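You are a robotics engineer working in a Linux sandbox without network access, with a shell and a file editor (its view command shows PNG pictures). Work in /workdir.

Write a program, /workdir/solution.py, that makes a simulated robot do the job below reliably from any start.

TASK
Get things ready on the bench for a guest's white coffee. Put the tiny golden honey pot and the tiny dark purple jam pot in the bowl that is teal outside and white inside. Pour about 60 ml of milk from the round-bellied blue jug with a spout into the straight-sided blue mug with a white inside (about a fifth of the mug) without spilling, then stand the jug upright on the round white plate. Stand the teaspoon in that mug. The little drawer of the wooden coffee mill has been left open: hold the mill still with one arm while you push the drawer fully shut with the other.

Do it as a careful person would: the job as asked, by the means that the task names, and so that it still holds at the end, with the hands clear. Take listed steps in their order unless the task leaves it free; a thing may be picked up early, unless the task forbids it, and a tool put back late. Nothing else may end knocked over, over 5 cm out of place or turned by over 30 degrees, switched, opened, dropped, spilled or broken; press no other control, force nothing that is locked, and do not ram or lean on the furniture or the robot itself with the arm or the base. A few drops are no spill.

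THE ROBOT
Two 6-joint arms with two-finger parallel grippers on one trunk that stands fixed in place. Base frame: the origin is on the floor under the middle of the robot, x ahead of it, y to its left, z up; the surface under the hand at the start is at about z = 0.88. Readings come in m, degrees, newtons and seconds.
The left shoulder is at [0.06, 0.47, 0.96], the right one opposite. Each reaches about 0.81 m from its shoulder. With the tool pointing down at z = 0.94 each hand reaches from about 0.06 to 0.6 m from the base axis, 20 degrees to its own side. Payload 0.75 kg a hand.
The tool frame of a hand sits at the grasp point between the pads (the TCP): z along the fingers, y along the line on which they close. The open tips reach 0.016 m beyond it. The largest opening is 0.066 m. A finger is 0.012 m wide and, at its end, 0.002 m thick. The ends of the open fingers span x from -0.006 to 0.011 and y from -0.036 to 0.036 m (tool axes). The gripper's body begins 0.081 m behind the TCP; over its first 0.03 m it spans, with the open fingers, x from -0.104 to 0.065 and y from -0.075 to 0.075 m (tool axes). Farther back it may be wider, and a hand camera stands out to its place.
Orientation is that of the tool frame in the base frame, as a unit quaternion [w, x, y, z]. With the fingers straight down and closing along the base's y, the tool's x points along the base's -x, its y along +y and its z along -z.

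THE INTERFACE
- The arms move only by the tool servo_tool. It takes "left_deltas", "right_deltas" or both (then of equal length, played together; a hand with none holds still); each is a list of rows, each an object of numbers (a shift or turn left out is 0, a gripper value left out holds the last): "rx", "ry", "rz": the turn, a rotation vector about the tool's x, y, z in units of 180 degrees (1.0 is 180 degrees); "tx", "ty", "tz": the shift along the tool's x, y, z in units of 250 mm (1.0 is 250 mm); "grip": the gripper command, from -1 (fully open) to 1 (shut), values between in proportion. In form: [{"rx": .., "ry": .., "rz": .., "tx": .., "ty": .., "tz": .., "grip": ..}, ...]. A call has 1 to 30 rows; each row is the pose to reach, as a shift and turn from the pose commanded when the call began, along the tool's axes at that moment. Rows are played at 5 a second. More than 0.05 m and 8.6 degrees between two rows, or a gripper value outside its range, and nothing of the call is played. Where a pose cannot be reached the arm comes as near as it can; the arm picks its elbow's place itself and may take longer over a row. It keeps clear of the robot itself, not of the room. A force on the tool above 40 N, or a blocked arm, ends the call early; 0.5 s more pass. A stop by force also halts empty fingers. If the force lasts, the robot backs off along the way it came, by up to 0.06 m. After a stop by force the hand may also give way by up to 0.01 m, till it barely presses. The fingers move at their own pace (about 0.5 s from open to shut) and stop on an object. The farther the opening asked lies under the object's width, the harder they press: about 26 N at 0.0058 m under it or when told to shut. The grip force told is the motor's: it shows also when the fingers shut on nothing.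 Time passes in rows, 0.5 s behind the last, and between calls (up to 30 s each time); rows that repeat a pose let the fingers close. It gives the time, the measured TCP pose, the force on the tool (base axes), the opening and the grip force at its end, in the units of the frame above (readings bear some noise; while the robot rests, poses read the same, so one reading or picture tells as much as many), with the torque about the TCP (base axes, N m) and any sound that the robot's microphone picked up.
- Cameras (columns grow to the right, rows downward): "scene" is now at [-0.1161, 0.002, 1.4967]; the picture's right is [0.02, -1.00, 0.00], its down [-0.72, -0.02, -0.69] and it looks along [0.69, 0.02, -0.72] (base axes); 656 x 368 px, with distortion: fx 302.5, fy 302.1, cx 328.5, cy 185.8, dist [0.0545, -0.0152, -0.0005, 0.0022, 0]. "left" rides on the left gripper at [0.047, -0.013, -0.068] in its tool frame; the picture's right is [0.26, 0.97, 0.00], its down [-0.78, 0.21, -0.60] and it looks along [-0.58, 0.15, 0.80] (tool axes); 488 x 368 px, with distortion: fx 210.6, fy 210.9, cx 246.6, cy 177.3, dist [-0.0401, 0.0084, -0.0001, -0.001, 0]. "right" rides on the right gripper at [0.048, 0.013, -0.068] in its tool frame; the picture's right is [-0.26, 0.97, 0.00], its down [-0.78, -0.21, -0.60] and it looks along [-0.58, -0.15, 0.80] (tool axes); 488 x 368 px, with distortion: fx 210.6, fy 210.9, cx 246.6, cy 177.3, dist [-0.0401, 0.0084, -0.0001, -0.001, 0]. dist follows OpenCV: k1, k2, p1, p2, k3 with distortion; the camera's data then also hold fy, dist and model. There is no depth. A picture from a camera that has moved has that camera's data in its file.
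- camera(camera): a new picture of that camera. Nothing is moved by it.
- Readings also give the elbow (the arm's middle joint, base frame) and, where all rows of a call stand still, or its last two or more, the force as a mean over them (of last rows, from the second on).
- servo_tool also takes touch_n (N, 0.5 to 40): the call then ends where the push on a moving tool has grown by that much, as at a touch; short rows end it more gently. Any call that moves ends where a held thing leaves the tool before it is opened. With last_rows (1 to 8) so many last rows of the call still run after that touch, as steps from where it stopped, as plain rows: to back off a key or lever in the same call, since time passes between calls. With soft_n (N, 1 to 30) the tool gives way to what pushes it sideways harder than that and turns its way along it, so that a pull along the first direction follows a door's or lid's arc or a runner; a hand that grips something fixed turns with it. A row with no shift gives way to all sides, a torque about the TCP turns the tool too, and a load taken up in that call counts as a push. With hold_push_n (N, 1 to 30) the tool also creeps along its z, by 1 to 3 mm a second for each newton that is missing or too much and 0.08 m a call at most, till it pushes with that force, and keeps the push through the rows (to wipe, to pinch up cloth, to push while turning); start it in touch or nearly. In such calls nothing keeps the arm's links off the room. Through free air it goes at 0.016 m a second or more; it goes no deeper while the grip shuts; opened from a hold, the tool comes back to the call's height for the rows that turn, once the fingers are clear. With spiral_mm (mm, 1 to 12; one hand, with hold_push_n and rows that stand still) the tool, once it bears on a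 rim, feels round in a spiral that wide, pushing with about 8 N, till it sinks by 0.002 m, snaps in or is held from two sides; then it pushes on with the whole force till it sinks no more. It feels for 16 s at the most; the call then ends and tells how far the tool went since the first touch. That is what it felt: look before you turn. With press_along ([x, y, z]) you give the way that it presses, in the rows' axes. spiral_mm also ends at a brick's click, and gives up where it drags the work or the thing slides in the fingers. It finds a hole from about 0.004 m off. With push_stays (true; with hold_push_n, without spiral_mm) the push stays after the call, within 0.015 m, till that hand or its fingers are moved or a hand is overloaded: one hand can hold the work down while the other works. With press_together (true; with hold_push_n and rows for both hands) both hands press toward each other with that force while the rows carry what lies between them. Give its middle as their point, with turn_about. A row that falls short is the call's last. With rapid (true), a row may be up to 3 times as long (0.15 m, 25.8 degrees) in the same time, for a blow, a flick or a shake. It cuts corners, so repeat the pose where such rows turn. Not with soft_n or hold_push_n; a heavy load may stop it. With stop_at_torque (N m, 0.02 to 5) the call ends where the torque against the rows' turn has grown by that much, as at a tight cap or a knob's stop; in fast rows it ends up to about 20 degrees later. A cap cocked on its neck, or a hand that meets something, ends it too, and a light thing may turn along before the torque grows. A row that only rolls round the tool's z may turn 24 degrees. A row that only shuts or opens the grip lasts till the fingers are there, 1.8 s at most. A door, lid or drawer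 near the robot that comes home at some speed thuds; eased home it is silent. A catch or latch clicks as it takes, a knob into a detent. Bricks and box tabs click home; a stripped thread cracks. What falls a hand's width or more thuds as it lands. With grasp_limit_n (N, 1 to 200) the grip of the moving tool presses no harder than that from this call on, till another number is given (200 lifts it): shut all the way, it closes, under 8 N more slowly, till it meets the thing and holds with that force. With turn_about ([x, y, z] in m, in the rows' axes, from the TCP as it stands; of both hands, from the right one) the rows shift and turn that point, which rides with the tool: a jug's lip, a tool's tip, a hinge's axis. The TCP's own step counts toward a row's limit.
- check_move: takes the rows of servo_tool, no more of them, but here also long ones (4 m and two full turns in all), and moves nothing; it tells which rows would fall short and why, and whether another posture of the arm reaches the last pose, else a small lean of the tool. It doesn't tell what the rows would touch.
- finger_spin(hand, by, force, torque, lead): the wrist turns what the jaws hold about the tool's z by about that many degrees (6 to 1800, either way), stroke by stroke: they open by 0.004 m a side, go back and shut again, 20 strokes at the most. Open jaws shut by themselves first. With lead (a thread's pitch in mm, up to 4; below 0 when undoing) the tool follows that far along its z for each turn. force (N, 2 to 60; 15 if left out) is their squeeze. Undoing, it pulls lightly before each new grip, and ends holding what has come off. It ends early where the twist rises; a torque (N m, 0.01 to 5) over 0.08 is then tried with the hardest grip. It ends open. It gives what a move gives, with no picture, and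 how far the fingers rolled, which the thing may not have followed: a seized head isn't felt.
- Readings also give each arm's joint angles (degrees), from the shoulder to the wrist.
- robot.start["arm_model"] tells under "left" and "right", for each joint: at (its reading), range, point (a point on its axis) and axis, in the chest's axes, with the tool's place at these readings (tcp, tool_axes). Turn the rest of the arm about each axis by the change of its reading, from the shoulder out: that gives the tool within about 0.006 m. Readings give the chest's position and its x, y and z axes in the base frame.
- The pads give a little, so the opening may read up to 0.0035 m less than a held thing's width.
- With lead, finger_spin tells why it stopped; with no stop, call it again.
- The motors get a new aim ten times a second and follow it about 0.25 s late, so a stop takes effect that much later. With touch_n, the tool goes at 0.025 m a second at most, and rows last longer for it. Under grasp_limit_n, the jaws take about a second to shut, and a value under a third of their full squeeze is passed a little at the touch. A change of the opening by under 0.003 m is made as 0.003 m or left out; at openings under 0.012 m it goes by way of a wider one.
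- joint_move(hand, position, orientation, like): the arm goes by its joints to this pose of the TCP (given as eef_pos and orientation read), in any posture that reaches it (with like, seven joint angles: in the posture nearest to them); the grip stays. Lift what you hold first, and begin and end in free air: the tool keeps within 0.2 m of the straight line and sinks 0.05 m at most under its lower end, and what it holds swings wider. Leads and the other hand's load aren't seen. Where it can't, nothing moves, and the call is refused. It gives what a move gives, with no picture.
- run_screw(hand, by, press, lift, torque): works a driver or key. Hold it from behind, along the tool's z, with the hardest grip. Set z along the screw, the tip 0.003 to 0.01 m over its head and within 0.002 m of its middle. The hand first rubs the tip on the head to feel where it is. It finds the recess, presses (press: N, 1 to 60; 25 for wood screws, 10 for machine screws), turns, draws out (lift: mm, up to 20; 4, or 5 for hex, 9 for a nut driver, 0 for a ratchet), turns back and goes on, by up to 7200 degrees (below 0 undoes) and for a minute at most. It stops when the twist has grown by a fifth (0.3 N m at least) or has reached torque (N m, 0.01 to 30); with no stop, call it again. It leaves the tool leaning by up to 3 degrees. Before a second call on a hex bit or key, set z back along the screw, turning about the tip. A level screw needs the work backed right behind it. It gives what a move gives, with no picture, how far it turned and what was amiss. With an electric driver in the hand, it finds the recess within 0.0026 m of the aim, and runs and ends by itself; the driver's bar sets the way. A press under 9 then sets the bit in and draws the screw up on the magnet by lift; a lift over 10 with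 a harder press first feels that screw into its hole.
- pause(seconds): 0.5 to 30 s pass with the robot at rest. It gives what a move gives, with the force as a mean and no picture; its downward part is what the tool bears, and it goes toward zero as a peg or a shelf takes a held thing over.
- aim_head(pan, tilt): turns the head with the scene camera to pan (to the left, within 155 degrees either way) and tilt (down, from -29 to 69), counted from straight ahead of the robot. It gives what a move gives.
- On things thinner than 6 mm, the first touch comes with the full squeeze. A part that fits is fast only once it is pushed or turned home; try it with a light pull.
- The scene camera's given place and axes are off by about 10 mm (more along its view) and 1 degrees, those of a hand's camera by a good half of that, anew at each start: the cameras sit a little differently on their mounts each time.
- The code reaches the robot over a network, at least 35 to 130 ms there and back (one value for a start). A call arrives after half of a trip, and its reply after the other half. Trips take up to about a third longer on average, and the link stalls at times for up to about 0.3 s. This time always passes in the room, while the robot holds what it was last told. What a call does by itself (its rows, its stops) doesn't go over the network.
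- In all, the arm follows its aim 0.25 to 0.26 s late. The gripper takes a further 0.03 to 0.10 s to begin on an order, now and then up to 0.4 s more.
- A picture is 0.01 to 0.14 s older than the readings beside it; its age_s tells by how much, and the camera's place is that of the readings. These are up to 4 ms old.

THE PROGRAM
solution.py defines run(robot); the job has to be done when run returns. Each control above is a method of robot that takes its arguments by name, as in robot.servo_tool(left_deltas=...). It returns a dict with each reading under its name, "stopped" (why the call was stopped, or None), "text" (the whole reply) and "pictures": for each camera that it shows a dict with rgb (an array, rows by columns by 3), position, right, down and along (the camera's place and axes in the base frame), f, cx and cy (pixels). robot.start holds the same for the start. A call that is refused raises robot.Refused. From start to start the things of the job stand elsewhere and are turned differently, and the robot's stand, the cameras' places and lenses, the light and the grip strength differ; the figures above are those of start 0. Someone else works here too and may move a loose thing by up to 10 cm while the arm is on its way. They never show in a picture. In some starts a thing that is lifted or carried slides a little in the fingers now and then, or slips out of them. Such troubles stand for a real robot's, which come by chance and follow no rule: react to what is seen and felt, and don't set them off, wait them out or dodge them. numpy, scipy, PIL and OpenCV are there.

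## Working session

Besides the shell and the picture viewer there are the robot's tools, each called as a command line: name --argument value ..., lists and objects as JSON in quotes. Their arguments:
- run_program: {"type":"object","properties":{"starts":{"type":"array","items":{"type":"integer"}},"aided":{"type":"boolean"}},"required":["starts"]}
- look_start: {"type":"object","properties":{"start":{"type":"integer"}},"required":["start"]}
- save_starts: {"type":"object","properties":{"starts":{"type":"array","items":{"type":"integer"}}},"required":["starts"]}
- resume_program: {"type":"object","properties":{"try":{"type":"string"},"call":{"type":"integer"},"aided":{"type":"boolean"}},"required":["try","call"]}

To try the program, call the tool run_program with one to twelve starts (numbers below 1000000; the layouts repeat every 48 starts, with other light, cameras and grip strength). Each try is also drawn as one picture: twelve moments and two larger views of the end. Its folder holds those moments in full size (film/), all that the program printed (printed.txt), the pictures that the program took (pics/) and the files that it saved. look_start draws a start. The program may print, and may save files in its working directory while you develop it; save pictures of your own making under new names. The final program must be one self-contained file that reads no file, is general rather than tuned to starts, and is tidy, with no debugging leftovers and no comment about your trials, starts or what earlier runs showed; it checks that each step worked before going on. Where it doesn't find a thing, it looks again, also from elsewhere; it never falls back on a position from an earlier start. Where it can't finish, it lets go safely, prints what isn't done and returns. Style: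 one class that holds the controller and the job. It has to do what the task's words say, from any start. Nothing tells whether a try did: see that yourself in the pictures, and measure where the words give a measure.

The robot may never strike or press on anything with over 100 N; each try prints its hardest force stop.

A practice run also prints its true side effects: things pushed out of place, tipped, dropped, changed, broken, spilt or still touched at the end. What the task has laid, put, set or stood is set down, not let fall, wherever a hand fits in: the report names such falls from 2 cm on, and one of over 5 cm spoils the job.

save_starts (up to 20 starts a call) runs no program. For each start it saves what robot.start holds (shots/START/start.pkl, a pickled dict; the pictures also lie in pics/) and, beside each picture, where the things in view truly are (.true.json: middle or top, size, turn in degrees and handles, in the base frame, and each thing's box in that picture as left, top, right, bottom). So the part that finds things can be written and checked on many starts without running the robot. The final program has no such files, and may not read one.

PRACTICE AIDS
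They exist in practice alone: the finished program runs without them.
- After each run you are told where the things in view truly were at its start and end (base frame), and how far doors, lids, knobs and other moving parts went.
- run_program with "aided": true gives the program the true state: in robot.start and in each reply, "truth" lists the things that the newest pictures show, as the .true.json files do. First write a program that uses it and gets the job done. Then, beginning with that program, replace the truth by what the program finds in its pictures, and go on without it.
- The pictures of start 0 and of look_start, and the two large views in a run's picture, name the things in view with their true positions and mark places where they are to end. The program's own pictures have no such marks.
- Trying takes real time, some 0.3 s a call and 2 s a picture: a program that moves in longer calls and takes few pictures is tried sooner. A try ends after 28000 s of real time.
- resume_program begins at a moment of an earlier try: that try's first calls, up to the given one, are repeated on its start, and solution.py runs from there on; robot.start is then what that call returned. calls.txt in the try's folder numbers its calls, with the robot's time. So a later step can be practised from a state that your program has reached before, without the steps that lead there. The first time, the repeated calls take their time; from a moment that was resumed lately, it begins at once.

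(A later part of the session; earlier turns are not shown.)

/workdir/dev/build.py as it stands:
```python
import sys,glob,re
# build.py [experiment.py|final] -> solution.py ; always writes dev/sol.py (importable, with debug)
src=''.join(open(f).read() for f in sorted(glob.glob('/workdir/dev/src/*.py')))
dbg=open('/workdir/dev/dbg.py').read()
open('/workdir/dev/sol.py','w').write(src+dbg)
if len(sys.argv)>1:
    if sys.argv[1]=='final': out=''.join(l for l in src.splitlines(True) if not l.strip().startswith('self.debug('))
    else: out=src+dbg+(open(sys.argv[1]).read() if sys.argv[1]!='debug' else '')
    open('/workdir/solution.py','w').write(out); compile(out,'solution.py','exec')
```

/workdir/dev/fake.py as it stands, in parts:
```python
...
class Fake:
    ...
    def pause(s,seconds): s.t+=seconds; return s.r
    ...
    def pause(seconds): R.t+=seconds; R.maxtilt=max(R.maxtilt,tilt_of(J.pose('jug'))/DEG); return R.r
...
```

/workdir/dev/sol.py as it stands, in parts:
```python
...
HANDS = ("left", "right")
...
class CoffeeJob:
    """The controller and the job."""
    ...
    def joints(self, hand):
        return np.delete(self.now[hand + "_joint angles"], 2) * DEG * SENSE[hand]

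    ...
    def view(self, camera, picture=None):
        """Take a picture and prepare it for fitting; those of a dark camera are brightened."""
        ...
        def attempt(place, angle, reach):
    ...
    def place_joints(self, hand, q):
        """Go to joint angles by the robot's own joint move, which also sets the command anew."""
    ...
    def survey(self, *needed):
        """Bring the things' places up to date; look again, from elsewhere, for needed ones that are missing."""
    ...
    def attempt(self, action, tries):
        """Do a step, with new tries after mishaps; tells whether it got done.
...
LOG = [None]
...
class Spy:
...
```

```bash
cd /workdir; ls runs/057_start299/pics | grep png | tr '\n' ' '; echo; sed -n 50,80p runs/057_start299/calls.txt; cat runs/057_start299/printed.txt; ls runs/057_start298/pics | grep png | tail -60 | tr '\n' ' '; cat dev/m.py; head -c 1500 runs/057_start298/pics/$(ls runs/057_start298/pics | grep json | tail -1)
```

```text
000_left.png 000_right.png 000_scene.png 005_scene.png 006_left.png 007_right.png 010_left.png 016_left.png 019_left.png 022_left.png 025_left.png 028_left.png 033_left.png 034_scene.png 036_left.png 038_left.png 041_left.png 044_left.png 047_left.png 049_left.png 054_left.png 055_scene.png 060_left.png 065_left.png 070_left.png 077_scene.png 078_left.png 079_right.png 080_scene.png 081_left.png 082_right.png 083_scene.png 084_left.png 085_right.png 086_scene.png 087_left.png 088_right.png 089_scene.png 090_left.png 091_right.png 092_scene.png 093_left.png 094_right.png 095_scene.png 096_left.png 097_right.png 098_scene.png 099_left.png 100_right.png 101_scene.png 102_left.png 103_right.png 106_left.png 114_left.png 119_left.png 123_left.png 129_scene.png 130_left.png 131_right.png 134_left.png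 141_left.png 146_left.png 149_left.png 152_left.png 156_left.png 162_left.png 166_scene.png 167_left.png 168_right.png 170_left.png 172_left.png 175_left.png 177_left.png 180_right.png 185_right.png 186_left.png 188_left.png 190_left.png 192_left.png 195_left.png 197_left.png 199_left.png 201_left.png 211_scene.png 212_left.png 213_right.png 
50 58.4 s servo_tool
51 58.5 s camera
52 59.6 s servo_tool
53 60.5 s servo_tool
54 61.2 s servo_tool
55 62.1 s servo_tool
56 62.1 s camera
57 63.5 s servo_tool
58 64.3 s servo_tool
59 65.1 s servo_tool
60 65.2 s camera
61 66.8 s servo_tool
62 69.0 s servo_tool
63 69.8 s joint_move
64 72.4 s servo_tool
65 73.6 s servo_tool
66 73.7 s camera
67 73.8 s camera
68 74.0 s camera
69 76.4 s camera
70 76.5 s camera
71 76.6 s camera
72 78.4 s camera
73 78.5 s camera
74 78.7 s camera
75 80.3 s camera
76 80.5 s camera
77 80.6 s camera
78 82.2 s camera
79 82.3 s camera
80 82.5 s camera
At 70 s: the left arm was stopped in row 3 (left hand): the held thing left the tool.
At 74 s: no hand has room to move the jug.
At 74 s: no hand has room to move the jug.
At 111 s: the left arm was stopped in row 6 (left hand): the held thing left the tool.
Not done: pour the milk; stand the jug on the plate.
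209_left.png 214_scene.png 215_left.png 216_right.png 218_left.png 219_scene.png 222_scene.png 223_left.png 224_right.png 226_left.png 231_left.png 236_left.png 239_left.png 246_right.png 257_right.png 258_left.png 260_left.png 262_left.png 264_left.png 267_left.png 269_left.png 271_left.png 273_left.png 275_left.png 285_scene.png 286_left.png 287_right.png 290_left.png 295_left.png 298_left.png 300_left.png 304_right.png 307_right.png 308_left.png 310_left.png 312_left.png 314_left.png 316_left.png 318_left.png 320_left.png 322_left.png 324_left.png 334_scene.png 335_left.png 336_right.png 338_left.png 340_left.png 342_left.png 344_left.png 348_right.png 350_right.png 352_left.png 362_scene.png 363_left.png 364_right.png 366_left.png 368_left.png 370_left.png 372_left.png 374_right.png import sys,cv2,numpy as np
# usage: m.py out cols scale files...
out,cols,sc=sys.argv[1],int(sys.argv[2]),float(sys.argv[3])
ims=[]
for f in sys.argv[4:]:
    im=cv2.imread(f); im=cv2.resize(im,None,fx=sc,fy=sc,interpolation=cv2.INTER_CUBIC if sc>1 else cv2.INTER_AREA)
    cv2.putText(im,f.split('/')[-1][:-4],(4,14),0,0.5,(0,255,255),1); ims.append(im)
H=max(i.shape[0] for i in ims);W=max(i.shape[1] for i in ims)
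ims=[np.pad(i,((0,H-i.shape[0]),(0,W-i.shape[1]),(0,0))) for i in ims]
while len(ims)%cols: ims.append(np.zeros_like(ims[0]))
cv2.imwrite(out,np.vstack([np.hstack(ims[r:r+cols]) for r in range(0,len(ims),cols)]))
{"position": [0.5176, 0.0226, 0.9762], "right": [-0.1207, 0.6368, 0.7615], "down": [0.2918, -0.7105, 0.6404], "along": [0.9489, 0.2995, -0.1], "f": 210.6, "cx": 246.6, "cy": 177.3, "fy": 210.9, "dist": [-0.0401, 0.0084, -0.0001, -0.001, 0], "model": "radial", "age_s": 0.025}
```

```bash
cd /workdir; grep -n "STEP\|TROUBLE" runs/058_start299/log.txt | cut -c1-150; awk '/STEP pour/{f=1} f{print; n++} n>62{exit}' runs/058_start299/log.txt | cut -c1-230
```

```text
9: t=4.4 STEP put the honey pot in the bowl
26: t=13.8 TROUBLE the honey is not where it was
69: t=36.2 STEP put the jam pot in the bowl
102: t=55.0 STEP pour the milk
120: t=69.0 TROUBLE the left arm was stopped in row 3 (left hand): the force on the tool passed its limit at 40 N (the readings are from after the sto
247: t=176.6 STEP stand the jug on the plate
270: t=192.6 STEP stand the teaspoon in the mug
313: t=227.3 STEP shut the mill's drawer
 t=55.0 STEP pour the milk
  [43] t=55.0 cpu=9 scene bowl:0.67 jug:0.86 mill:0.94 mug:0.86 plate:0.90 spoon:0.80 
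      #52 servo l n=11 t=58.3 p=[0.2692, 0.3542, 1.1747] w=0.0539 g=0.1 F=[2.3, 0.0, -8.8] q=[16, -30, 98, 15, 96, -38] 
    settle left [-1.4  1.6  0.6] [[-0.0, 0.1, -0.4, 0.2, 0.3, 0.2], [0.0, -0.3, 0.1, -0.2, 0.3, 0.1]]
      #53 servo l n=1 t=59.3 p=[0.2679, 0.3535, 1.1762] w=0.0658 g=0.0 F=[4.5, 0.7, -0.6] q=[17, -30, 98, 15, 96, -38] 
 t=59.3 prospects [0.0112 0.013  0.0116]
 t=59.3 choose jug left 0.0501 [-0.09  0.   -1.  ] [ 1.   -0.   -0.09]
      #54 servo l n=10 t=62.5 p=[0.2815, 0.0586, 1.0383] w=0.0658 g=0.0 F=[-9.6, 17.6, -9.2] q=[60, 17, 72, 4, 84, -25] 
    settle left [-1.6 -1.3  1.4] [[-0.0, -0.2, -0.4, 0.3, -0.2, -0.3], [-0.3, -0.3, 0.3, -0.2, 0.3, 0.1]]
  [44] t=62.5 cpu=10 left drawer:0.53 jug:0.95 mill:0.92 mug:0.70 plate:1.00 spoon:0.76 
      #56 servo l n=3 t=63.9 p=[0.2852, 0.0537, 0.9992] w=0.0658 g=0.0 F=[1.3, -2.9, 7.2] q=[60, 19, 76, 4, 79, -26] 
      #57 servo l n=1 t=64.7 p=[0.2851, 0.0538, 0.9987] w=0.0658 g=0.1 F=[10.3, -18.8, 3.9] q=[60, 19, 77, 4, 79, -25] 
      #58 servo l n=1 t=65.5 p=[0.2845, 0.0554, 0.9987] w=0.0658 g=0.0 F=[2.7, -7.5, -4.9] q=[60, 19, 77, 4, 79, -25] 
      #59 servo l n=1 t=66.3 p=[0.2859, 0.0549, 1.0012] w=0.0658 g=0.0 F=[9.2, -17.6, 3.0] q=[60, 18, 77, 5, 79, -26] 
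    settle left [ 0.9  0.  -0.1] [[-0.0, 0.1, -0.6, 0.3, -0.2, 0.1], [-0.4, 0.5, 0.3, -0.2, 0.4, -0.2]]
  [45] t=66.3 cpu=10 left drawer:0.97 jug:0.98 mill:0.84 mug:0.75 plate:0.97 spoon:0.67 
      #61 servo l n=3 t=68.2 p=[0.283, 0.0511, 0.9795] w=0.0658 g=0.0 F=[-0.5, 0.5, -8.5] q=[60, 19, 80, 6, 74, -26] stopped in row 3 (left hand): the force on the tool passed its limit at 40 N (the readings are from after the sto
      #62 joint l n=0 t=69.0 p=[0.2833, 0.0509, 0.981] w=0.0658 g=0.1 F=[1.5, -4.6, -0.2] q=[60, 19, 80, 6, 74, -26]  stops so far: 1, the hardest at 40 N
 t=69.0 TROUBLE the left arm was stopped in row 3 (left hand): the force on the tool passed its limit at 40 N (the readings are from after the stop)
      #63 servo l n=1 t=69.8 p=[0.2834, 0.051, 0.981] w=0.0658 g=0.0 F=[1.6, -4.0, -1.1] q=[60, 19, 80, 6, 74, -26]  stops so far: 1, the hardest at 40 N
      #64 servo l n=7 t=71.8 p=[0.2833, 0.0599, 1.0547] w=0.0658 g=0.0 F=[-1.2, -0.7, -8.8] q=[59, 16, 70, 6, 86, -26]  stops so far: 1, the hardest at 40 N
      #65 servo l n=10 t=74.5 p=[0.2688, 0.3492, 1.1778] w=0.0658 g=0.1 F=[1.4, -2.9, -9.8] q=[18, -29, 97, 15, 96, -37]  stops so far: 1, the hardest at 40 N
    settle left [-2.6  0.3  3.1] [[-0.3, 0.1, -0.6, 0.3, -0.1, -0.4], [-0.4, -0.2, 0.2, -0.1, 0.4, -0.2]]
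  [46] t=74.5 cpu=10 scene bowl:0.72 jug:0.88 mill:0.93 mug:0.83 plate:0.90 spoon:0.89 
  [47] t=74.5 cpu=10 scene  
  [48] t=74.5 cpu=10 left bowl:0.82 drawer:0.67 mill:0.82 mug:0.84 
  [49] t=74.5 cpu=11 right drawer:0.88 mill:0.66 mug:0.78 plate:0.96 spoon:0.94 
  [50] t=74.5 cpu=11 scene  
  [51] t=74.5 cpu=11 left bowl:0.81 drawer:0.67 mill:0.84 mug:0.80 
  [52] t=74.5 cpu=11 right drawer:0.81 mill:0.66 mug:0.76 plate:0.96 spoon:0.92 
  [53] t=74.5 cpu=11 scene mill:0.93 
  [54] t=74.5 cpu=11 left drawer:0.80 mill:0.82 
  [55] t=74.5 cpu=11 right drawer:0.81 mill:0.66 
  places plate=[ 363. -307.]/0 bowl=[368. 400.]/-0 mug=[ 409. -126.]/-164 jug=[289.  64.]/91 mill=[524.  74.]/-74 drawer=[468.  58.]/-74 honey=[349. 402.]/60 jam=[394. 399.]/-4 spoon=[ 271. -195.]/-89
 t=74.5 prospects [0.0112 0.013  0.0116]
 t=74.5 choose jug left 0.05 [-0.09  0.   -1.  ] [ 1.   -0.   -0.09]
      #69 servo l n=10 t=79.4 p=[0.2843, 0.0612, 1.038] w=0.0658 g=0.2 F=[-9.8, 17.2, -9.1] q=[59, 17, 72, 5, 85, -26]  stops so far: 1, the hardest at 40 N
    settle left [0.2 3.7 1.3] [[-0.3, -0.7, -0.6, 0.3, -0.5, 0.2], [-0.1, -0.2, 1.2, -0.1, 0.4, -0.2]]
  [56] t=79.4 cpu=12 left drawer:0.83 jug:0.96 mill:0.92 mug:0.71 plate:0.98 spoon:0.76 
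      #71 servo l n=1 t=80.4 p=[0.2846, 0.0568, 1.0386] w=0.0658 g=0.0 F=[-11.0, 18.4, -9.0] q=[60, 18, 70, 4, 86, -26]  stops so far: 1, the hardest at 40 N
    settle left [-0.4 -1.   0.2] [[-0.3, -0.6, -0.6, 0.3, -0.4, 0.2], [-0.2, -0.2, 0.9, -0.1, 0.4, 0.2]]
      #72 servo l n=3 t=81.6 p=[0.2845, 0.0554, 0.9944] w=0.0658 g=0.1 F=[2.6, -3.1, 7.0] q=[60, 19, 77, 4, 78, -25]  stops so far: 1, the hardest at 40 N
      #73 servo l n=1 t=82.5 p=[0.2848, 0.0541, 1.0036] w=0.0658 g=0.2 F=[0.3, 0.3, -9.8] q=[60, 18, 76, 4, 79, -25]  stops so far: 1, the hardest at 40 N
      #74 servo l n=1 t=83.2 p=[0.284, 0.054, 1.0012] w=0.0658 g=0.1 F=[10.4, -19.7, 4.4] q=[60, 18, 77, 5, 79, -25]  stops so far: 1, the hardest at 40 N
      #75 servo l n=1 t=84.2 p=[0.2855, 0.0541, 1.0058] w=0.0658 g=0.0 F=[-1.1, 0.9, -8.0] q=[60, 18, 76, 5, 79, -26]  stops so far: 1, the hardest at 40 N
    settle left [ 0.1 -0.8  4.3] [[-0.3, -0.1, 0.2, 0.2, 0.4, -0.0], [-0.5, -0.2, -0.2, -0.1, -0.1, -0.2]]
  [57] t=84.2 cpu=12 left drawer:0.93 jug:1.00 mill:0.87 mug:0.72 plate:0.98 spoon:0.75 
      #77 servo l n=3 t=85.5 p=[0.2866, 0.0505, 0.985] w=0.0658 g=0.0 F=[3.1, -4.2, 6.9] q=[60, 19, 79, 5, 74, -26]  stops so far: 1, the hardest at 40 N
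      #78 servo l n=1 t=86.3 p=[0.286, 0.054, 0.9621] w=0.0661 g=0.3 F=[0.3, -3.1, 7.9] q=[60, 21, 81, 5, 74, -26]  stops so far: 1, the hardest at 40 N
      #79 servo l n=1 t=87.2 p=[0.2864, 0.0539, 0.9672] w=0.0658 g=0.1 F=[3.6, -5.2, -4.5] q=[60, 20, 81, 4, 74, -26]  stops so far: 1, the hardest at 40 N
      #80 servo l n=1 t=88.0 p=[0.2862, 0.0527, 0.9726] w=0.0658 g=0.1 F=[-0.5, -0.2, -9.6] q=[60, 20, 80, 4, 74, -25]  stops so far: 1, the hardest at 40 N
    settle left [ 0.5  0.5 -0.2] [[-0.3, -0.1, -0.1, 0.1, -0.2, -0.0], [-0.2, -0.1, 0.6, 0.0, -0.0, -0.1]]
  [58] t=88.0 cpu=13 left drawer:0.85 jug:0.96 mill:0.72 mug:0.70 plate:0.96 
    settle left [ 0.5  0.3 -0.4] [[-0.3, -0.1, -0.1, 0.1, -0.2, -0.0], [-0.2, -0.1, 0.6, 0.0, -0.0, -0.1]]
      #82 servo l n=1 t=89.7 p=[0.2854, 0.0519, 0.9736] w=0.0595 g=33.1 F=[0.2, -1.7, -2.6] q=[60, 20, 80, 5, 74, -25]  stops so far: 1, the hardest at 40 N
 t=89.7 gripped jug 0.0595 33.1
      #83 servo l n=3 t=90.9 p=[0.2851, 0.0515, 0.9989] w=0.0595 g=32.9 F=[1.4, 0.0, -14.0] q=[60, 19, 76, 5, 79, -25]  stops so far: 1, the hardest at 40 N
  [59] t=90.9 cpu=13 left drawer:0.90 jug:0.92 mill:0.83 mug:0.68 plate:1.00 
      #85 servo l n=8 t=93.3 p=[0.3188, 0.0838, 1.0543] w=0.0595 g=33.4 F=[-0.7, -0.2, -12.8] q=[55, 17, 69, 3, 88, -9]  stops so far: 1, the hardest at 40 N
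      #86 servo l n=9 t=95.7 p=[0.31, 0.0712, 1.0395] w=0.0595 g=32.8 F=[1.5, 0.6, 3.2] q=[58, 18, 69, 1, 87, 17]  stops so far: 1, the hardest at 40 N
      #87 servo l n=9 t=98.2 p=[0.298, 0.0512, 1.0267] w=0.0595 g=33.2 F=[-2.8, 7.3, -2.8] q=[61, 21, 68, -1, 86, 44]  stops so far: 1, the hardest at 40 N
      #88 servo l n=8 t=100.4 p=[0.286, 0.0388, 1.01] w=0.0595 g=33.5 F=[-7.2, 16.4, -8.3] q=[63, 24, 66, -2, 86, 67]  stops so far: 1, the hardest at 40 N
    settle left [-0.4  1.3 -0. ] [[0.0, 0.4, 0.2, 0.1, 0.2, -0.0], [-0.2, 0.5, 0.2, -0.0, -0.3, 0.2]]
```

```bash
cd /workdir/runs/057_start299; python3 ../../dev/m.py ../../dev/v.png 3 0.9 pics/055_scene.png pics/060_left.png pics/065_left.png pics/070_left.png pics/077_scene.png pics/078_left.png; for f in 060 065 070 078; do cat pics/${f}_left.json | cut -c1-170; echo; done; sed -n 40,66p calls.txt | tr '\n' ';'
```

```text
{"position": [0.2681, 0.1128, 1.0969], "right": [0.935, 0.3487, -0.0644], "down": [0.296, -0.6674, 0.6833], "along": [0.1954, -0.6579, -0.7273], "f": 210.6, "cx": 246.6, 

{"position": [0.2694, 0.1094, 1.0642], "right": [0.9358, 0.3467, -0.0635], "down": [0.2943, -0.6695, 0.682], "along": [0.194, -0.6569, -0.7286], "f": 210.6, "cx": 246.6, 

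{"position": [0.2705, 0.1064, 1.0332], "right": [0.9352, 0.349, -0.0592], "down": [0.2929, -0.669, 0.6831], "along": [0.1988, -0.6562, -0.7279], "f": 210.6, "cx": 246.6, 

{"position": [0.2235, 0.402, 1.2226], "right": [0.6949, 0.7098, -0.1158], "down": [0.4611, -0.3162, 0.8291], "along": [0.5519, -0.6295, -0.547], "f": 210.6, "cx": 246.6, 

40 45.4 s camera;41 47.3 s servo_tool;42 47.5 s camera;43 48.7 s servo_tool;44 49.7 s servo_tool;45 51.7 s servo_tool;46 51.8 s camera;47 52.0 s camera;48 54.1 s servo_tool;49 55.1 s servo_tool;50 58.4 s servo_tool;51 58.5 s camera;52 59.6 s servo_tool;53 60.5 s servo_tool;54 61.2 s servo_tool;55 62.1 s servo_tool;56 62.1 s camera;57 63.5 s servo_tool;58 64.3 s servo_tool;59 65.1 s servo_tool;60 65.2 s camera;61 66.8 s servo_tool;62 69.0 s servo_tool;63 69.8 s joint_move;64 72.4 s servo_tool;65 73.6 s servo_tool;66 73.7 s camera;
```

View /workdir/dev/v.png

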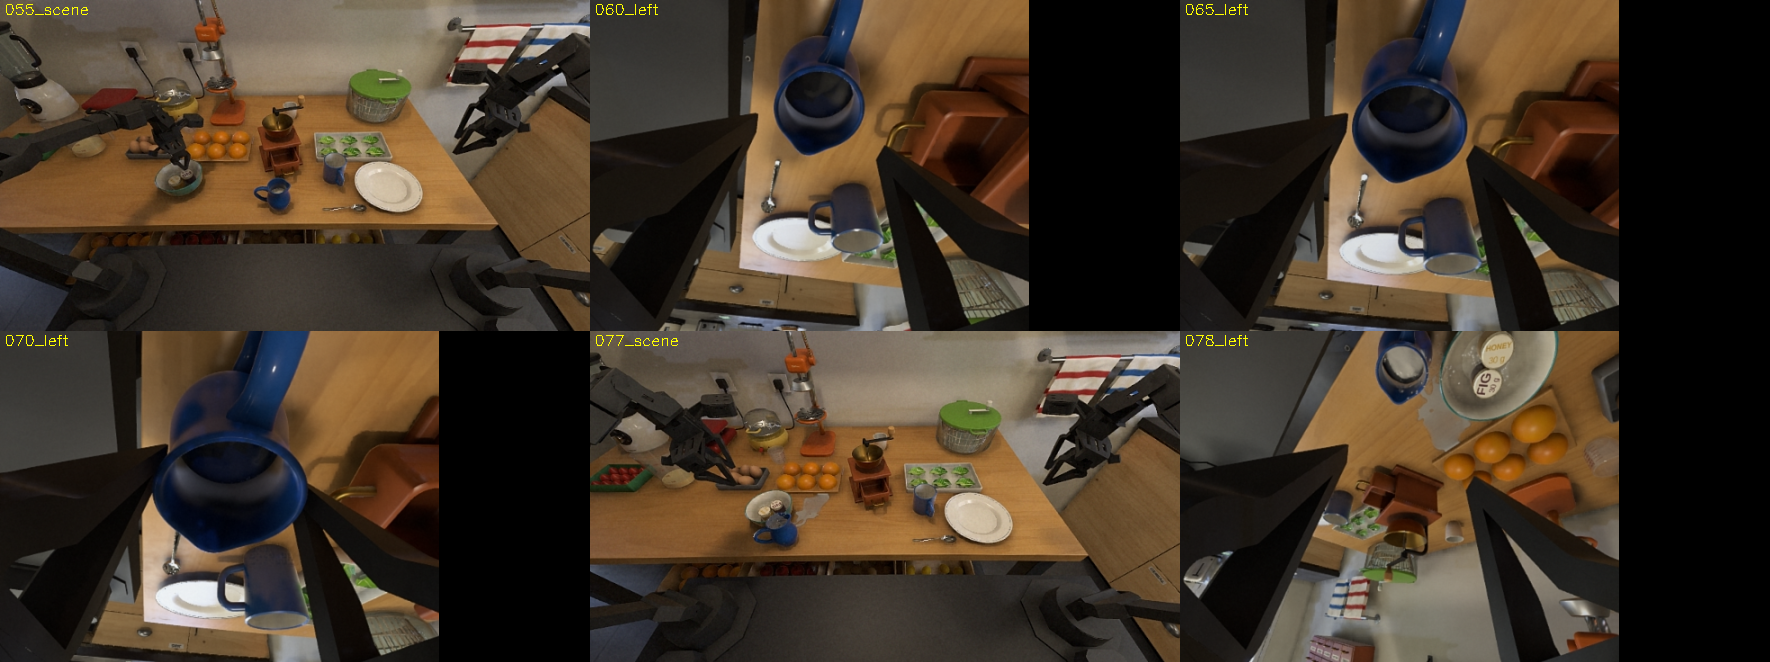

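```bash
cd /workdir; cat > solution.py <<'E'
def run(robot):
    print(robot.start["text"][:1500])
    for c in ("left", "scene"):
        r = robot.camera(camera=c)
        print([t for t in r.get("truth", []) if "jug" in t["name"]])
    r = robot.pause(seconds=1); print(r["text"][:600])
E
```

```text
(no output)
```

resume_program --try "057_start299" --call 62 --aided true

```text
start 299: the program ran to its end; ended at 71 s after 3 calls; force stops 0; side effects: milk jug is still touched; picture: runs/059_start299/film.png
truly, at the start (base frame, m): small honey pot middle [0.302, 0.176, 0.9], turned -22.0 degrees; bowl top [0.373, 0.396, 0.887], turned -68.0 degrees; small jam pot middle [0.379, 0.191, 0.9], turned 86.0 degrees; milk jug middle [0.29, 0.078, 0.93], turned 90.0 degrees; blue mug middle [0.391, -0.134, 0.924], turned -165.0 degrees; plate top [0.36, -0.31, 0.885], turned 0.0 degrees; coffee mill middle [0.524, 0.068, 0.978], turned -74.0 degrees; coffee mill drawer middle [0.456, 0.049, 0.921], slid to 0.06 (shut 0.0, open 0.075); teaspoon middle [0.27, -0.15, 0.887], turned -90.0 degrees; mug top [0.409, -0.129, 0.886], turned -165.0 degrees; coffee mill crank middle [0.54, 0.01, 1.101], turned to 0.0 degrees (shut 0.0, open 360.0); plate middle [0.36, -0.31, 0.891], turned 0.0 degrees; lettuce leaf middle [0.527, -0.128, 0.894], turned -92.0 degrees; orange half middle [0.531, 0.238, 0.912], turned 8.0 degrees; lettuce leaf middle [0.528, -0.22, 0.894], turned -89.0 degrees; teal breakfast bowl middle [0.373, 0.396, 0.911], turned -68.0 degrees
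truly, at the end (base frame, m): small honey pot middle [0.36, 0.411, 0.908], turned 54.0 degrees; bowl top [0.373, 0.396, 0.887], turned -68.0 degrees; small jam pot middle [0.389, 0.381, 0.91], turned 131.0 degrees; milk jug middle [0.265, 0.076, 0.938], turned 94.0 degrees; blue mug middle [0.391, -0.134, 0.924], turned -165.0 degrees; plate top [0.36, -0.31, 0.885], turned 0.0 degrees; coffee mill middle [0.524, 0.068, 0.978], turned -74.0 degrees; coffee mill drawer middle [0.456, 0.049, 0.921], slid to 0.06 (shut 0.0, open 0.075); teaspoon middle [0.27, -0.15, 0.887], turned -90.0 degrees; coffee mill crank middle [0.54, 0.01, 1.101], turned to 0.0 degrees (shut 0.0, open 360.0); plate middle [0.36, -0.31, 0.891], turned 0.0 degrees; orange half middle [0.531, 0.238, 0.912], turned 8.0 degrees; lettuce leaf middle [0.527, -0.128, 0.894], turned -92.0 degrees; teal breakfast bowl middle [0.373, 0.396, 0.911], turned -68.0 degrees; orange half middle [0.529, 0.321, 0.912], turned -67.0 degrees; lettuce leaf middle [0.529, -0.313, 0.893], turned -90.0 degrees
truly, parts that move: coffee mill drawer slides from 0 (shut) to 75 (open) mm: 60 at the start, 60 to 60 on the way, 60 at the end; coffee mill crank turns from 0 (shut) to 360 (open) degrees: 0 at the start, 0 to 0 on the way, 0 at the end
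time: 69.0
left_eef_pos: [0.2827, 0.0519, 1.0042]
left_orientation: [0.039, 0.67, 0.739, -0.055]
left_ft_force: [-6.6, 12.0, -1.9]
left_wrist_torque: [-0.36, -0.25, 0.04]
left_width: 0.0038
left_gripper_force: 32.8
left_joint angles: [60.0, 18.8, 0.0, 75.5, 4.7, 79.6, -25.0]
left_elbow: [0.136, 0.337, 1.2251]
right_eef_pos: [0.2717, -0.3606, 1.1656]
right_orientation: [0.125, -0.507, 0.849, 0.082]
right_ft_force: [-0.6, 1.2, -0.5]
right_wrist_torque: [-0.08, -0.04, -0.08]
right_width: 0.0661
right_gripper_force: 0.0
right_joint angles: [16.9, -27.9, 0.0, 97.7, 12.6, 98.1, -41.7]
right_elbow: [-0.024, -0.495, 1.253]
left joints allow a turn about the tool's z of: [150.0, -200.0]
chest position: [0.0002, -0.0001, 0.9601]
chest axes: [[1.0, 0.0, 0.0], [0.0, 1.0, 0.0], [0.0, 0.0, 1.0]]
head pan, tilt: [-0.1, 46.0]
stopped in row 3 (left hand): the held thing left the tool; the commanded pose is now the measured one
[{'name': 'milk jug', 'centre': [0.264, 0.076, 0.938], 'size': [0.115, 0.075, 0.1], 'yaw': 94.0, 'tilt': 7, 'foot_top_z': [0.881, 0.995], 'handles': [[0.259, 0.129, 0.949]]}]
[{'name': 'milk jug', 'centre': [0.264, 0.076, 0.938], 'size': [0.115, 0.075, 0.1], 'yaw': 94.0, 'tilt': 7, 'foot_top_z': [0.881, 0.995], 'handles': [[0.259, 0.129, 0.949]]}]
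time: 70.8
left_eef_pos: [0.2829, 0.0518, 1.0043]
left_orientation: [0.039, 0.67, 0.739, -0.055]
left_ft_force: [-6.2, 11.2, -0.8]
left_mean force: [-6.77, 11.04, -1.2]
left_wrist_torque: [-0.33, -0.19, 0.02]
left_width: 0.0038
left_gripper_force: 32.5
left_joint angles: [60.0, 18.8, 0.0, 75.5, 4.7, 79.6, -25.0]
left_elbow: [0.137, 0.337, 1.2249]
right_eef_pos: [0.2718, -0.3606, 1.1656]
right_orientation: [0.125, -0.507, 0.849, 0.082]
right_ft_force: [-1.1, 1.4, -0.5]
right_mean force: [-0.88, 1.4, -0.38]
right_wrist_torque: [-0.08, -0.06, -0.09]
right_width: 0.0661
right_gripper_force: 0.0
ri
```

```bash
cd /workdir/runs; ls 059_start299/pics; python3 ../dev/m.py /tmp/a.png 2 2 057_start299/pics/070_left.png $(ls 059_start299/pics/*left.png | tail -1); python3 ../dev/m.py /tmp/b.png 2 1 058_start299/ov_058_left.jpg 058_start299/ov_059_left.jpg; python3 -c "
import cv2,numpy as np
a=np.vstack([cv2.imread('/tmp/a.png'),cv2.imread('/tmp/b.png')]); cv2.imwrite('../dev/v.png',np.uint8(255*(a/255.)**0.6))"; sed -n 1,125p ../dev/src/a_head.py
```

```text
075_left.json
075_left.png
076_scene.json
076_scene.png
"""Get the bench ready for a guest's white coffee with a two-armed robot.

Every thing of the job is a small 3-D model. Its outline is fitted to the pictures, and one
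Kalman filter holds the things' poses together with the errors of the cameras and the arms.
Grasps and paths are chosen by inverse kinematics and a clearance check on those models.
Lengths are in metres and angles in radians unless a name or a comment says otherwise.
"""
from itertools import product
from types import SimpleNamespace as Record

import cv2
import numpy as np
from scipy.sparse.csgraph import dijkstra
from scipy.spatial.transform import Rotation

MM = 0.001
DEG = np.pi / 180
BENCH = 0.88
HANDS = ("left", "right")

# The arms. Joint angles are kept in the right arm's sense of turning.
SHOULDER = {"left": np.array([0.06, 0.47, 0.96]), "right": np.array([0.06, -0.47, 0.96])}
SENSE = {"left": np.array([-1, 1, 1, -1, 1, -1]), "right": np.ones(6)}
UPPER_ARM, ELBOW_SET, FOREARM, HAND = 0.30585, 11.23 * DEG, 0.3, 0.2
JOINT_LOW = np.array([-170, -100, 18, -168, 12, -171]) * DEG
JOINT_HIGH = np.array([170, 67, 172, 168, 123, 171]) * DEG
OPEN = 0.066
TIP = np.array([0.0025, 0.0, 0.016])

# Balls (x, y, z, radius in mm, tool frame) that cover a finger from its pad, and the hand;
# radii of balls along the forearm from the elbow, and along the upper arm.
FINGER_BALLS = np.array([[2.5, 1, 11, 5], [2.5, 3, 1, 7], [2, 6, -14, 10], [2, 10, -34, 15],
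                         [0, 13, -60, 22]]) * MM
HAND_BALLS = np.array([[0, y, -103, 27] for y in (-52, -26, 0, 26, 52)]
                      + [[47, 0, -76, 26], [42, 0, -102, 24], [-82, 0, -108, 30], [-45, 0, -110, 22],
                         [0, 0, -140, 38], [0, 0, -172, 36], [0, 0, -200, 42]]) * MM
LINK_RADII = np.array([60, 50, 40, 32, 32, 38, 35, 35, 40, 55]) * MM

# The jug's outer radius over its height and the middle line of its handle (mm); measures of the things.
JUG_WALL = [(25, 0), (30, 8), (33.4, 20), (36.7, 33), (36.5, 46), (33.2, 60), (30.6, 70),
            (28.8, 80), (29.6, 90), (30.6, 100)]
JUG_HANDLE = [(26, 0, 87), (52, 0, 89), (68, 0, 79), (71.4, 0, 62), (59.4, 0, 41.5), (35.5, 0, 24)]
JUG_LIP, JUG_LOOP, JUG_TOE = np.array([[-0.039, 0.0, 0.1], [0.048, 0.0, 0.05], [-0.026, 0.0, 0.0]])
MUG_RADIUS, MUG_FLOOR, MUG_RIM = 0.0333, 0.006, 0.088
HOPPER_RADIUS, HOPPER_RIM = 0.053, 0.165
MILL_CORNER, MILL_LID, DRAWER_FRONT, DRAWER_TRAVEL = 0.084, 0.104, 0.063, 0.076
BOWL_FLOOR, PLATE_FLOOR = 0.009, 0.005
SPOON_TIP = np.array([0.0227, 0.0, 0.0104])

MILK_ML = 60
REST_TILT = 36 * DEG  # the jug's tilt between two portions, at which no milk runs
ROOM = 0.014  # a clearance beyond which more is of no further merit
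HANDLE_WIDTH = 0.016  # fingers nearer than this hold the jug's handle, not its neck
PRIED = 0.0007  # the growth of the opening that tells of a handle turned in the fingers


def ramp(x, zero, one):
    return np.clip((x - zero) / (one - zero), 0, 1)


def shift(x=0.0, y=0.0, z=0.0):
    """Pose (or array of poses) that only shifts."""
    x, y, z = np.broadcast_arrays(x, y, z)
    pose = np.tile(np.eye(4), x.shape + (1, 1))
    pose[..., 0, 3], pose[..., 1, 3], pose[..., 2, 3] = x, y, z
    return pose


def turn(axis, angle):
    """Pose (or array of poses) that only turns, about "x", "y" or "z"."""
    i, j = {"x": (1, 2), "y": (2, 0), "z": (0, 1)}[axis]
    pose = np.tile(np.eye(4), np.shape(angle) + (1, 1))
    pose[..., i, i] = pose[..., j, j] = np.cos(angle)
    pose[..., j, i] = np.sin(angle)
    pose[..., i, j] = -np.sin(angle)
    return pose


def nudge(vector):
    """Pose from a shift and a rotation vector."""
    pose = np.eye(4)
    pose[:3, :3] = cv2.Rodrigues(np.array(vector[3:6], float))[0]
    pose[:3, 3] = vector[:3]
    return pose


def pointing(heading, lean, roll=0.0):
    """Tool that leans from straight down toward a heading; it closes level at roll 0 and pi."""
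    return turn("z", heading) @ turn("y", np.pi - np.asarray(lean)) @ turn("z", roll)


def fingertips(x, z, heading, lean, roll):
    """Tool that points so, with the middle of its fingertips at x and z."""
    return shift(x, 0.0, z) @ pointing(heading, lean, roll) @ shift(*-TIP)


def moved(pose, points):
    return points @ np.swapaxes(pose[..., :3, :3], -1, -2) + pose[..., None, :3, 3]


def heading_of(pose):
    return np.arctan2(pose[..., 1, 0] - pose[..., 0, 1], pose[..., 0, 0] + pose[..., 1, 1])


def apart(a, b):
    """Distance and angle between poses."""
    cosine = (np.einsum("...ij,...ij->...", a[..., :3, :3], b[..., :3, :3]) - 1) / 2
    return np.linalg.norm(a[..., :3, 3] - b[..., :3, 3], axis=-1), np.arccos(np.clip(cosine, -1, 1))


def tilt_of(pose):
    return np.arccos(np.clip(pose[2, 2], -1, 1))


def grid(*axes):
    """All combinations of the axes' values, as one flat array for each axis."""
    return np.array(list(product(*axes)), float).T


def ring(radius, z, count=32):
    angle = np.arange(count) * 2 * np.pi / count
    return np.c_[radius * np.cos(angle), radius * np.sin(angle), np.full(count, z)]


def lathe(colour, rings):
```

View /workdir/dev/v.png

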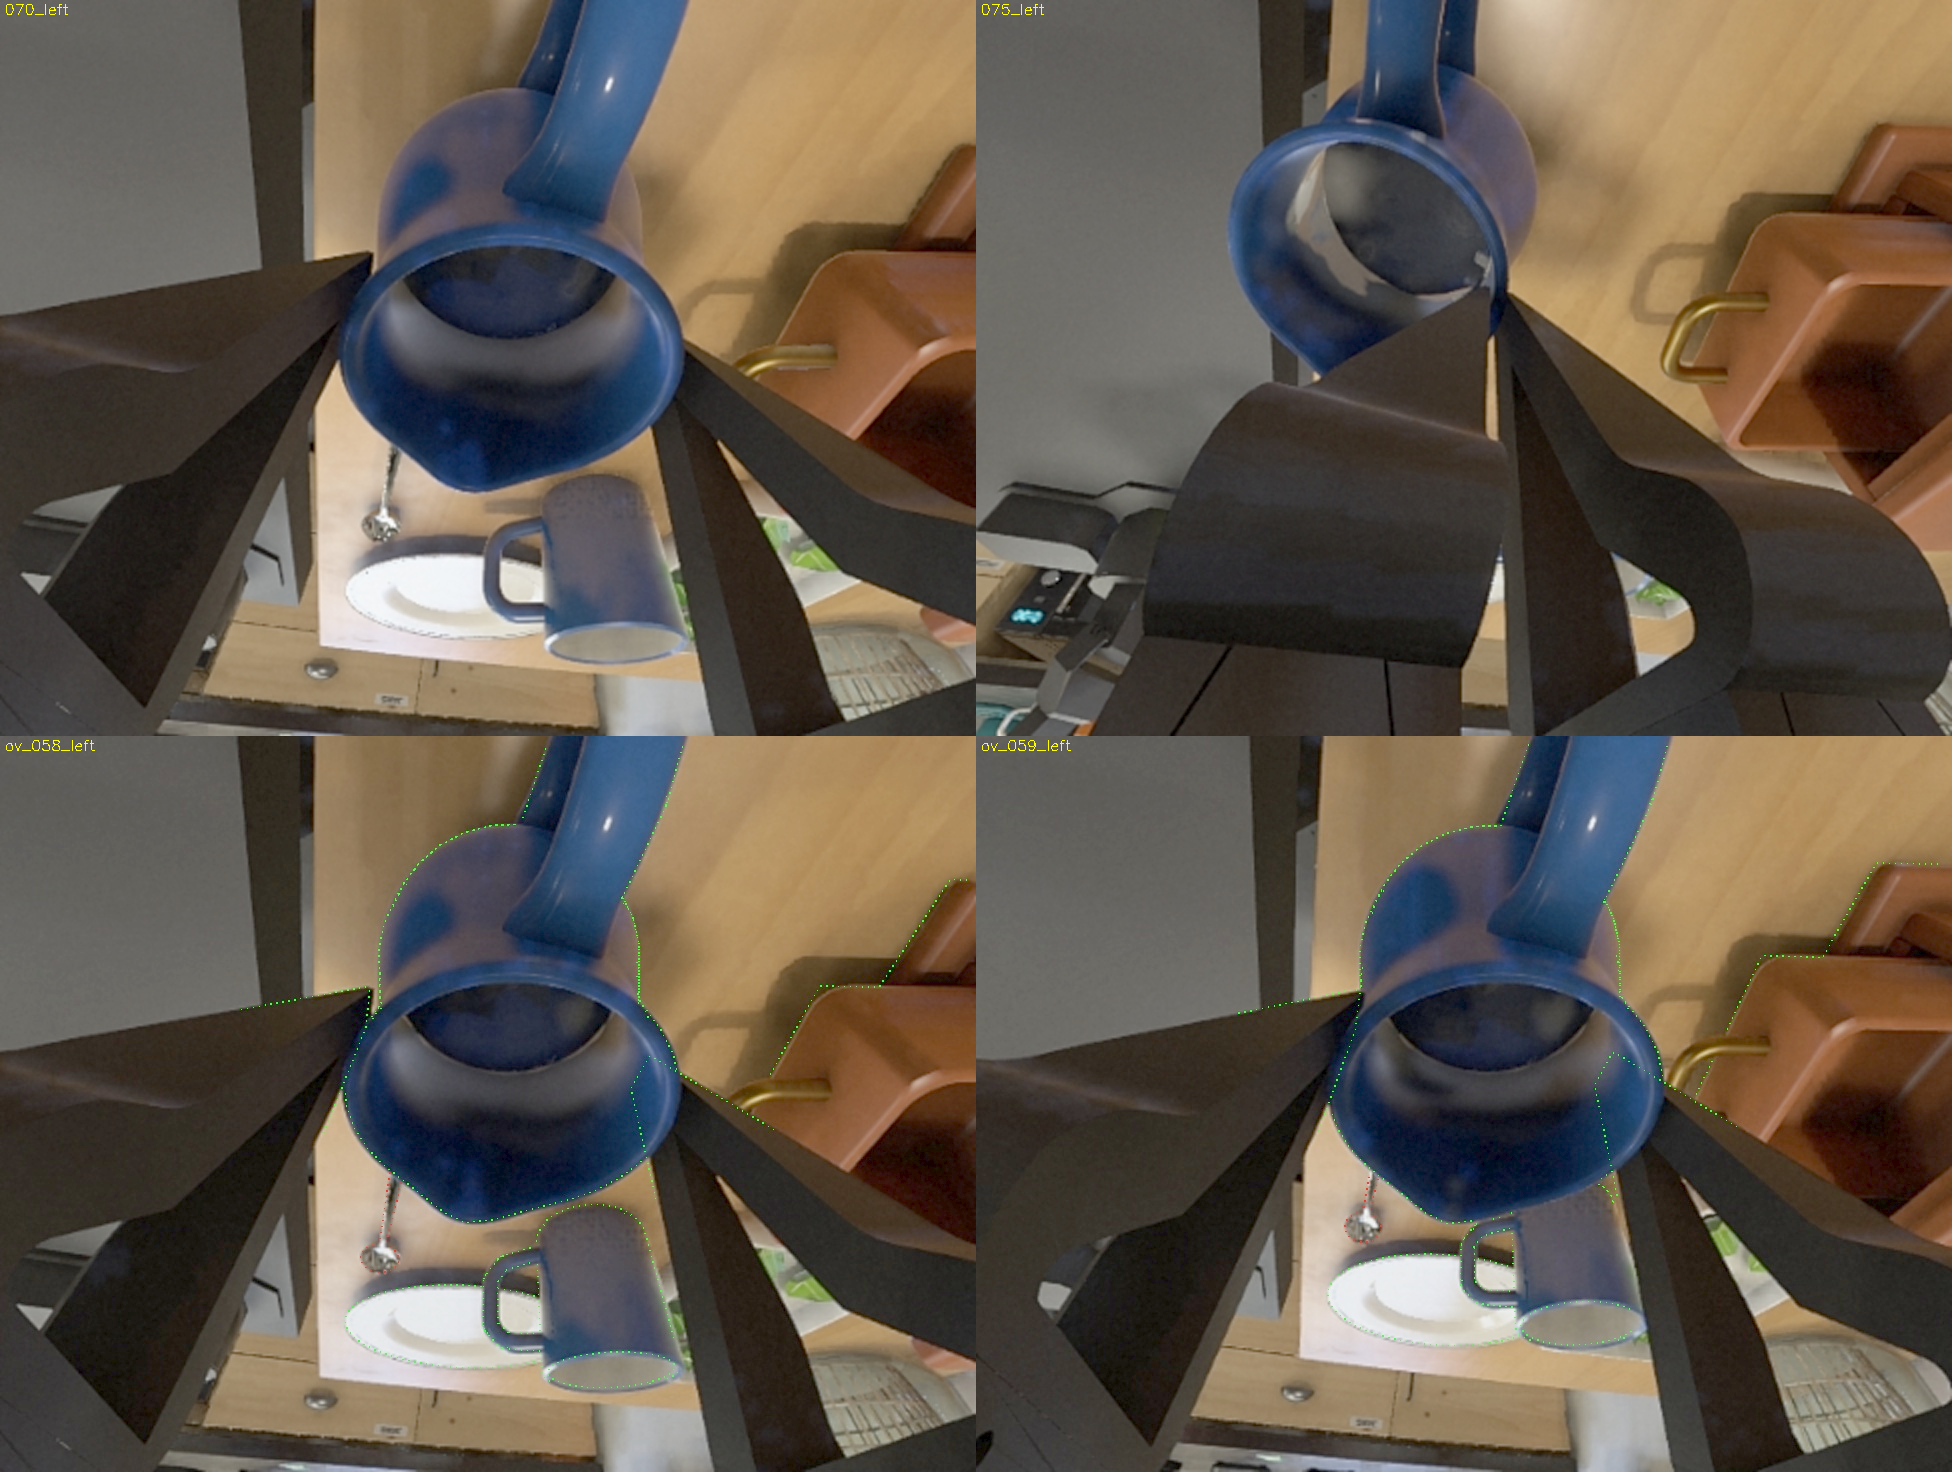

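```bash
cd /workdir/runs/057_start298; python3 ../../dev/m.py ../../dev/v.png 4 0.75 pics/214_scene.png pics/218_left.png pics/219_scene.png pics/222_scene.png pics/239_left.png pics/246_right.png pics/258_left.png pics/275_left.png pics/285_scene.png pics/300_left.png pics/324_left.png pics/334_scene.png pics/344_left.png pics/352_left.png pics/362_scene.png pics/374_right.png; sed -n 180,196p calls.txt | tr '\n' ';'
```

```text
180 226.5 s camera;181 229.7 s servo_tool;182 230.7 s servo_tool;183 233.8 s servo_tool;184 235.6 s servo_tool;185 235.7 s camera;186 235.8 s camera;187 235.9 s camera;188 241.1 s servo_tool;189 241.3 s camera;190 241.4 s camera;191 244.7 s servo_tool;192 245.7 s servo_tool;193 245.8 s camera;194 245.9 s camera;195 246.0 s camera;196 251.1 s servo_tool;
```

View /workdir/dev/v.png

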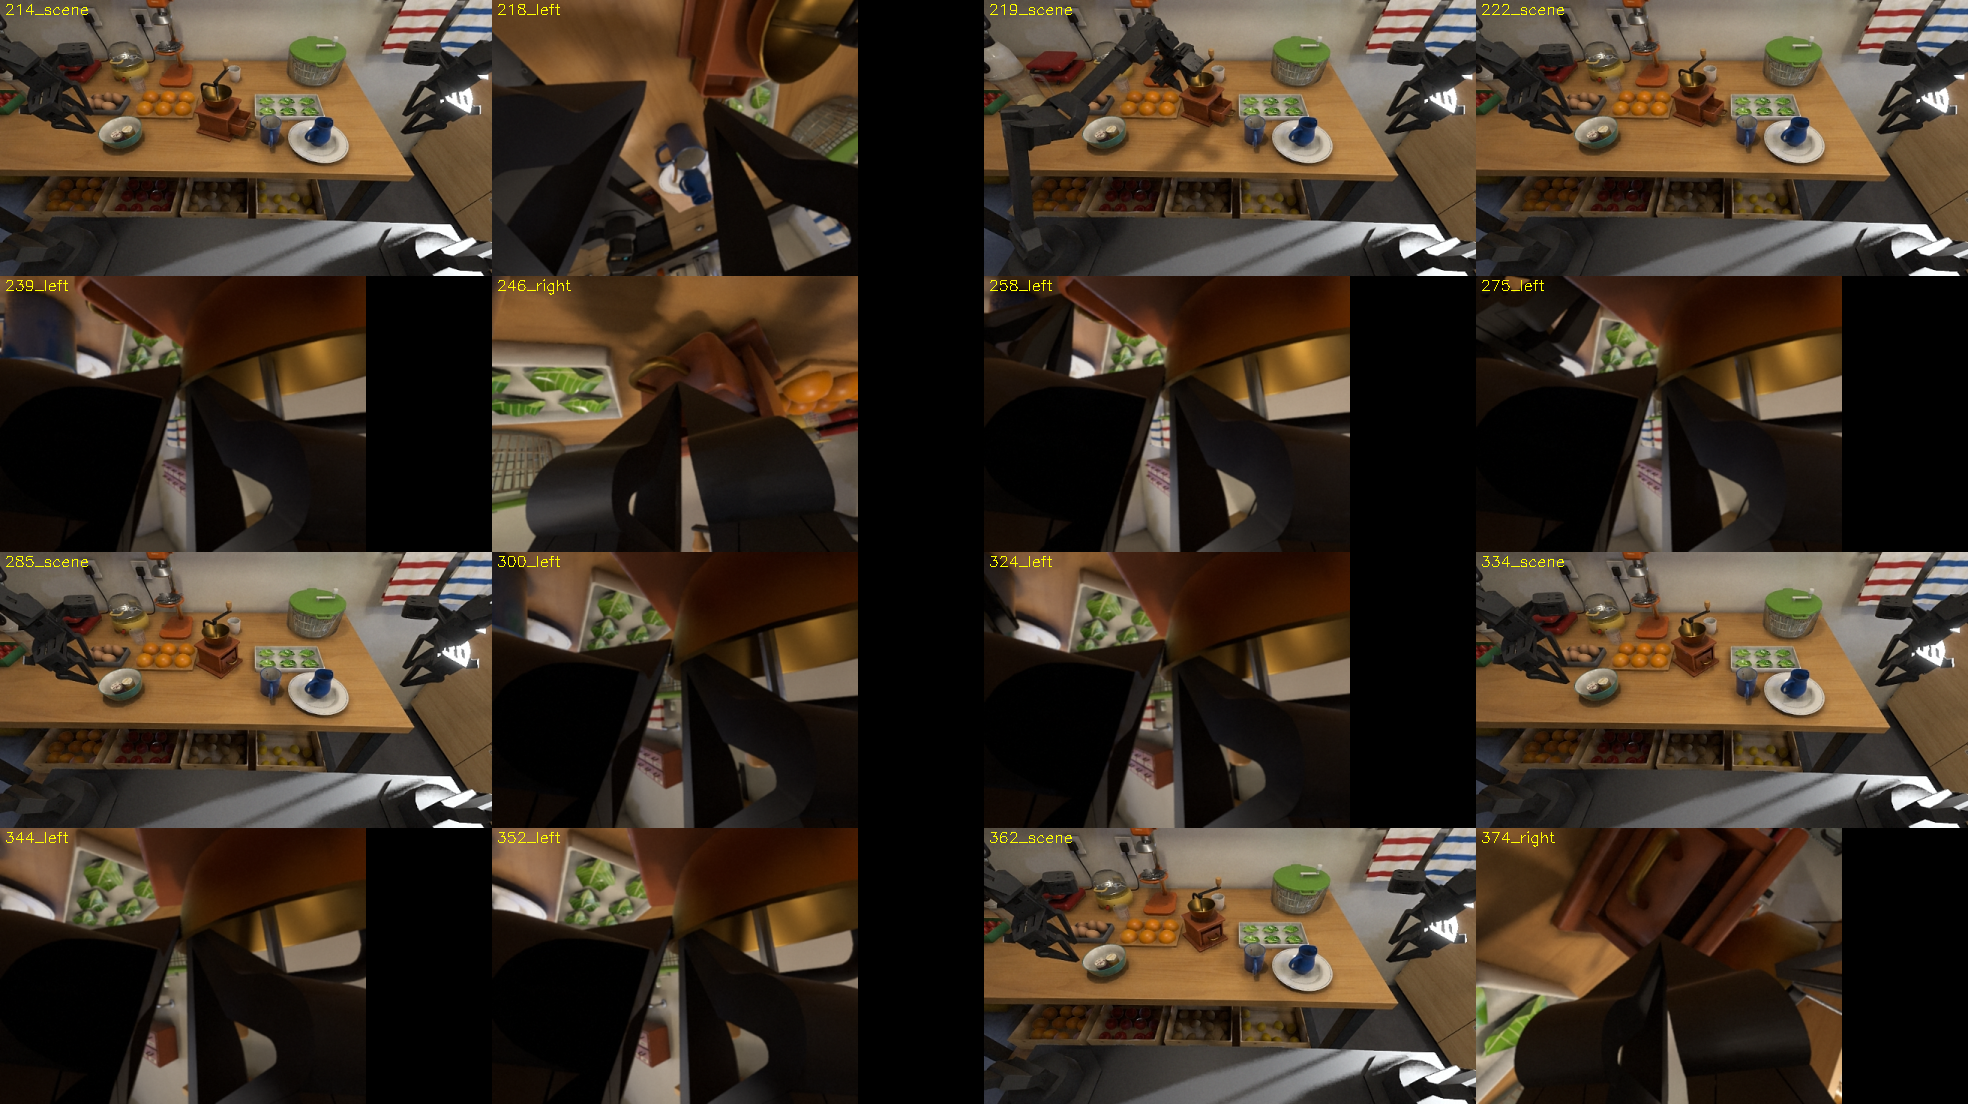

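```bash
cd /workdir/dev; cat > x_m2.py <<'E'

def run(robot):
    LOG[0] = open("log.txt", "w")
    J = CoffeeJob(Spy(robot))
    for h in HANDS:
        J.place_joints(h, J.joints(h)); J.view(h)
    J.survey("mill"); J.robot.watch = "mill"
    print(J.attempt(J.shut_drawer, 2)); J.attempt(J.finish, 2)
E
python3 build.py x_m2.py
```

```text
(no output)
```

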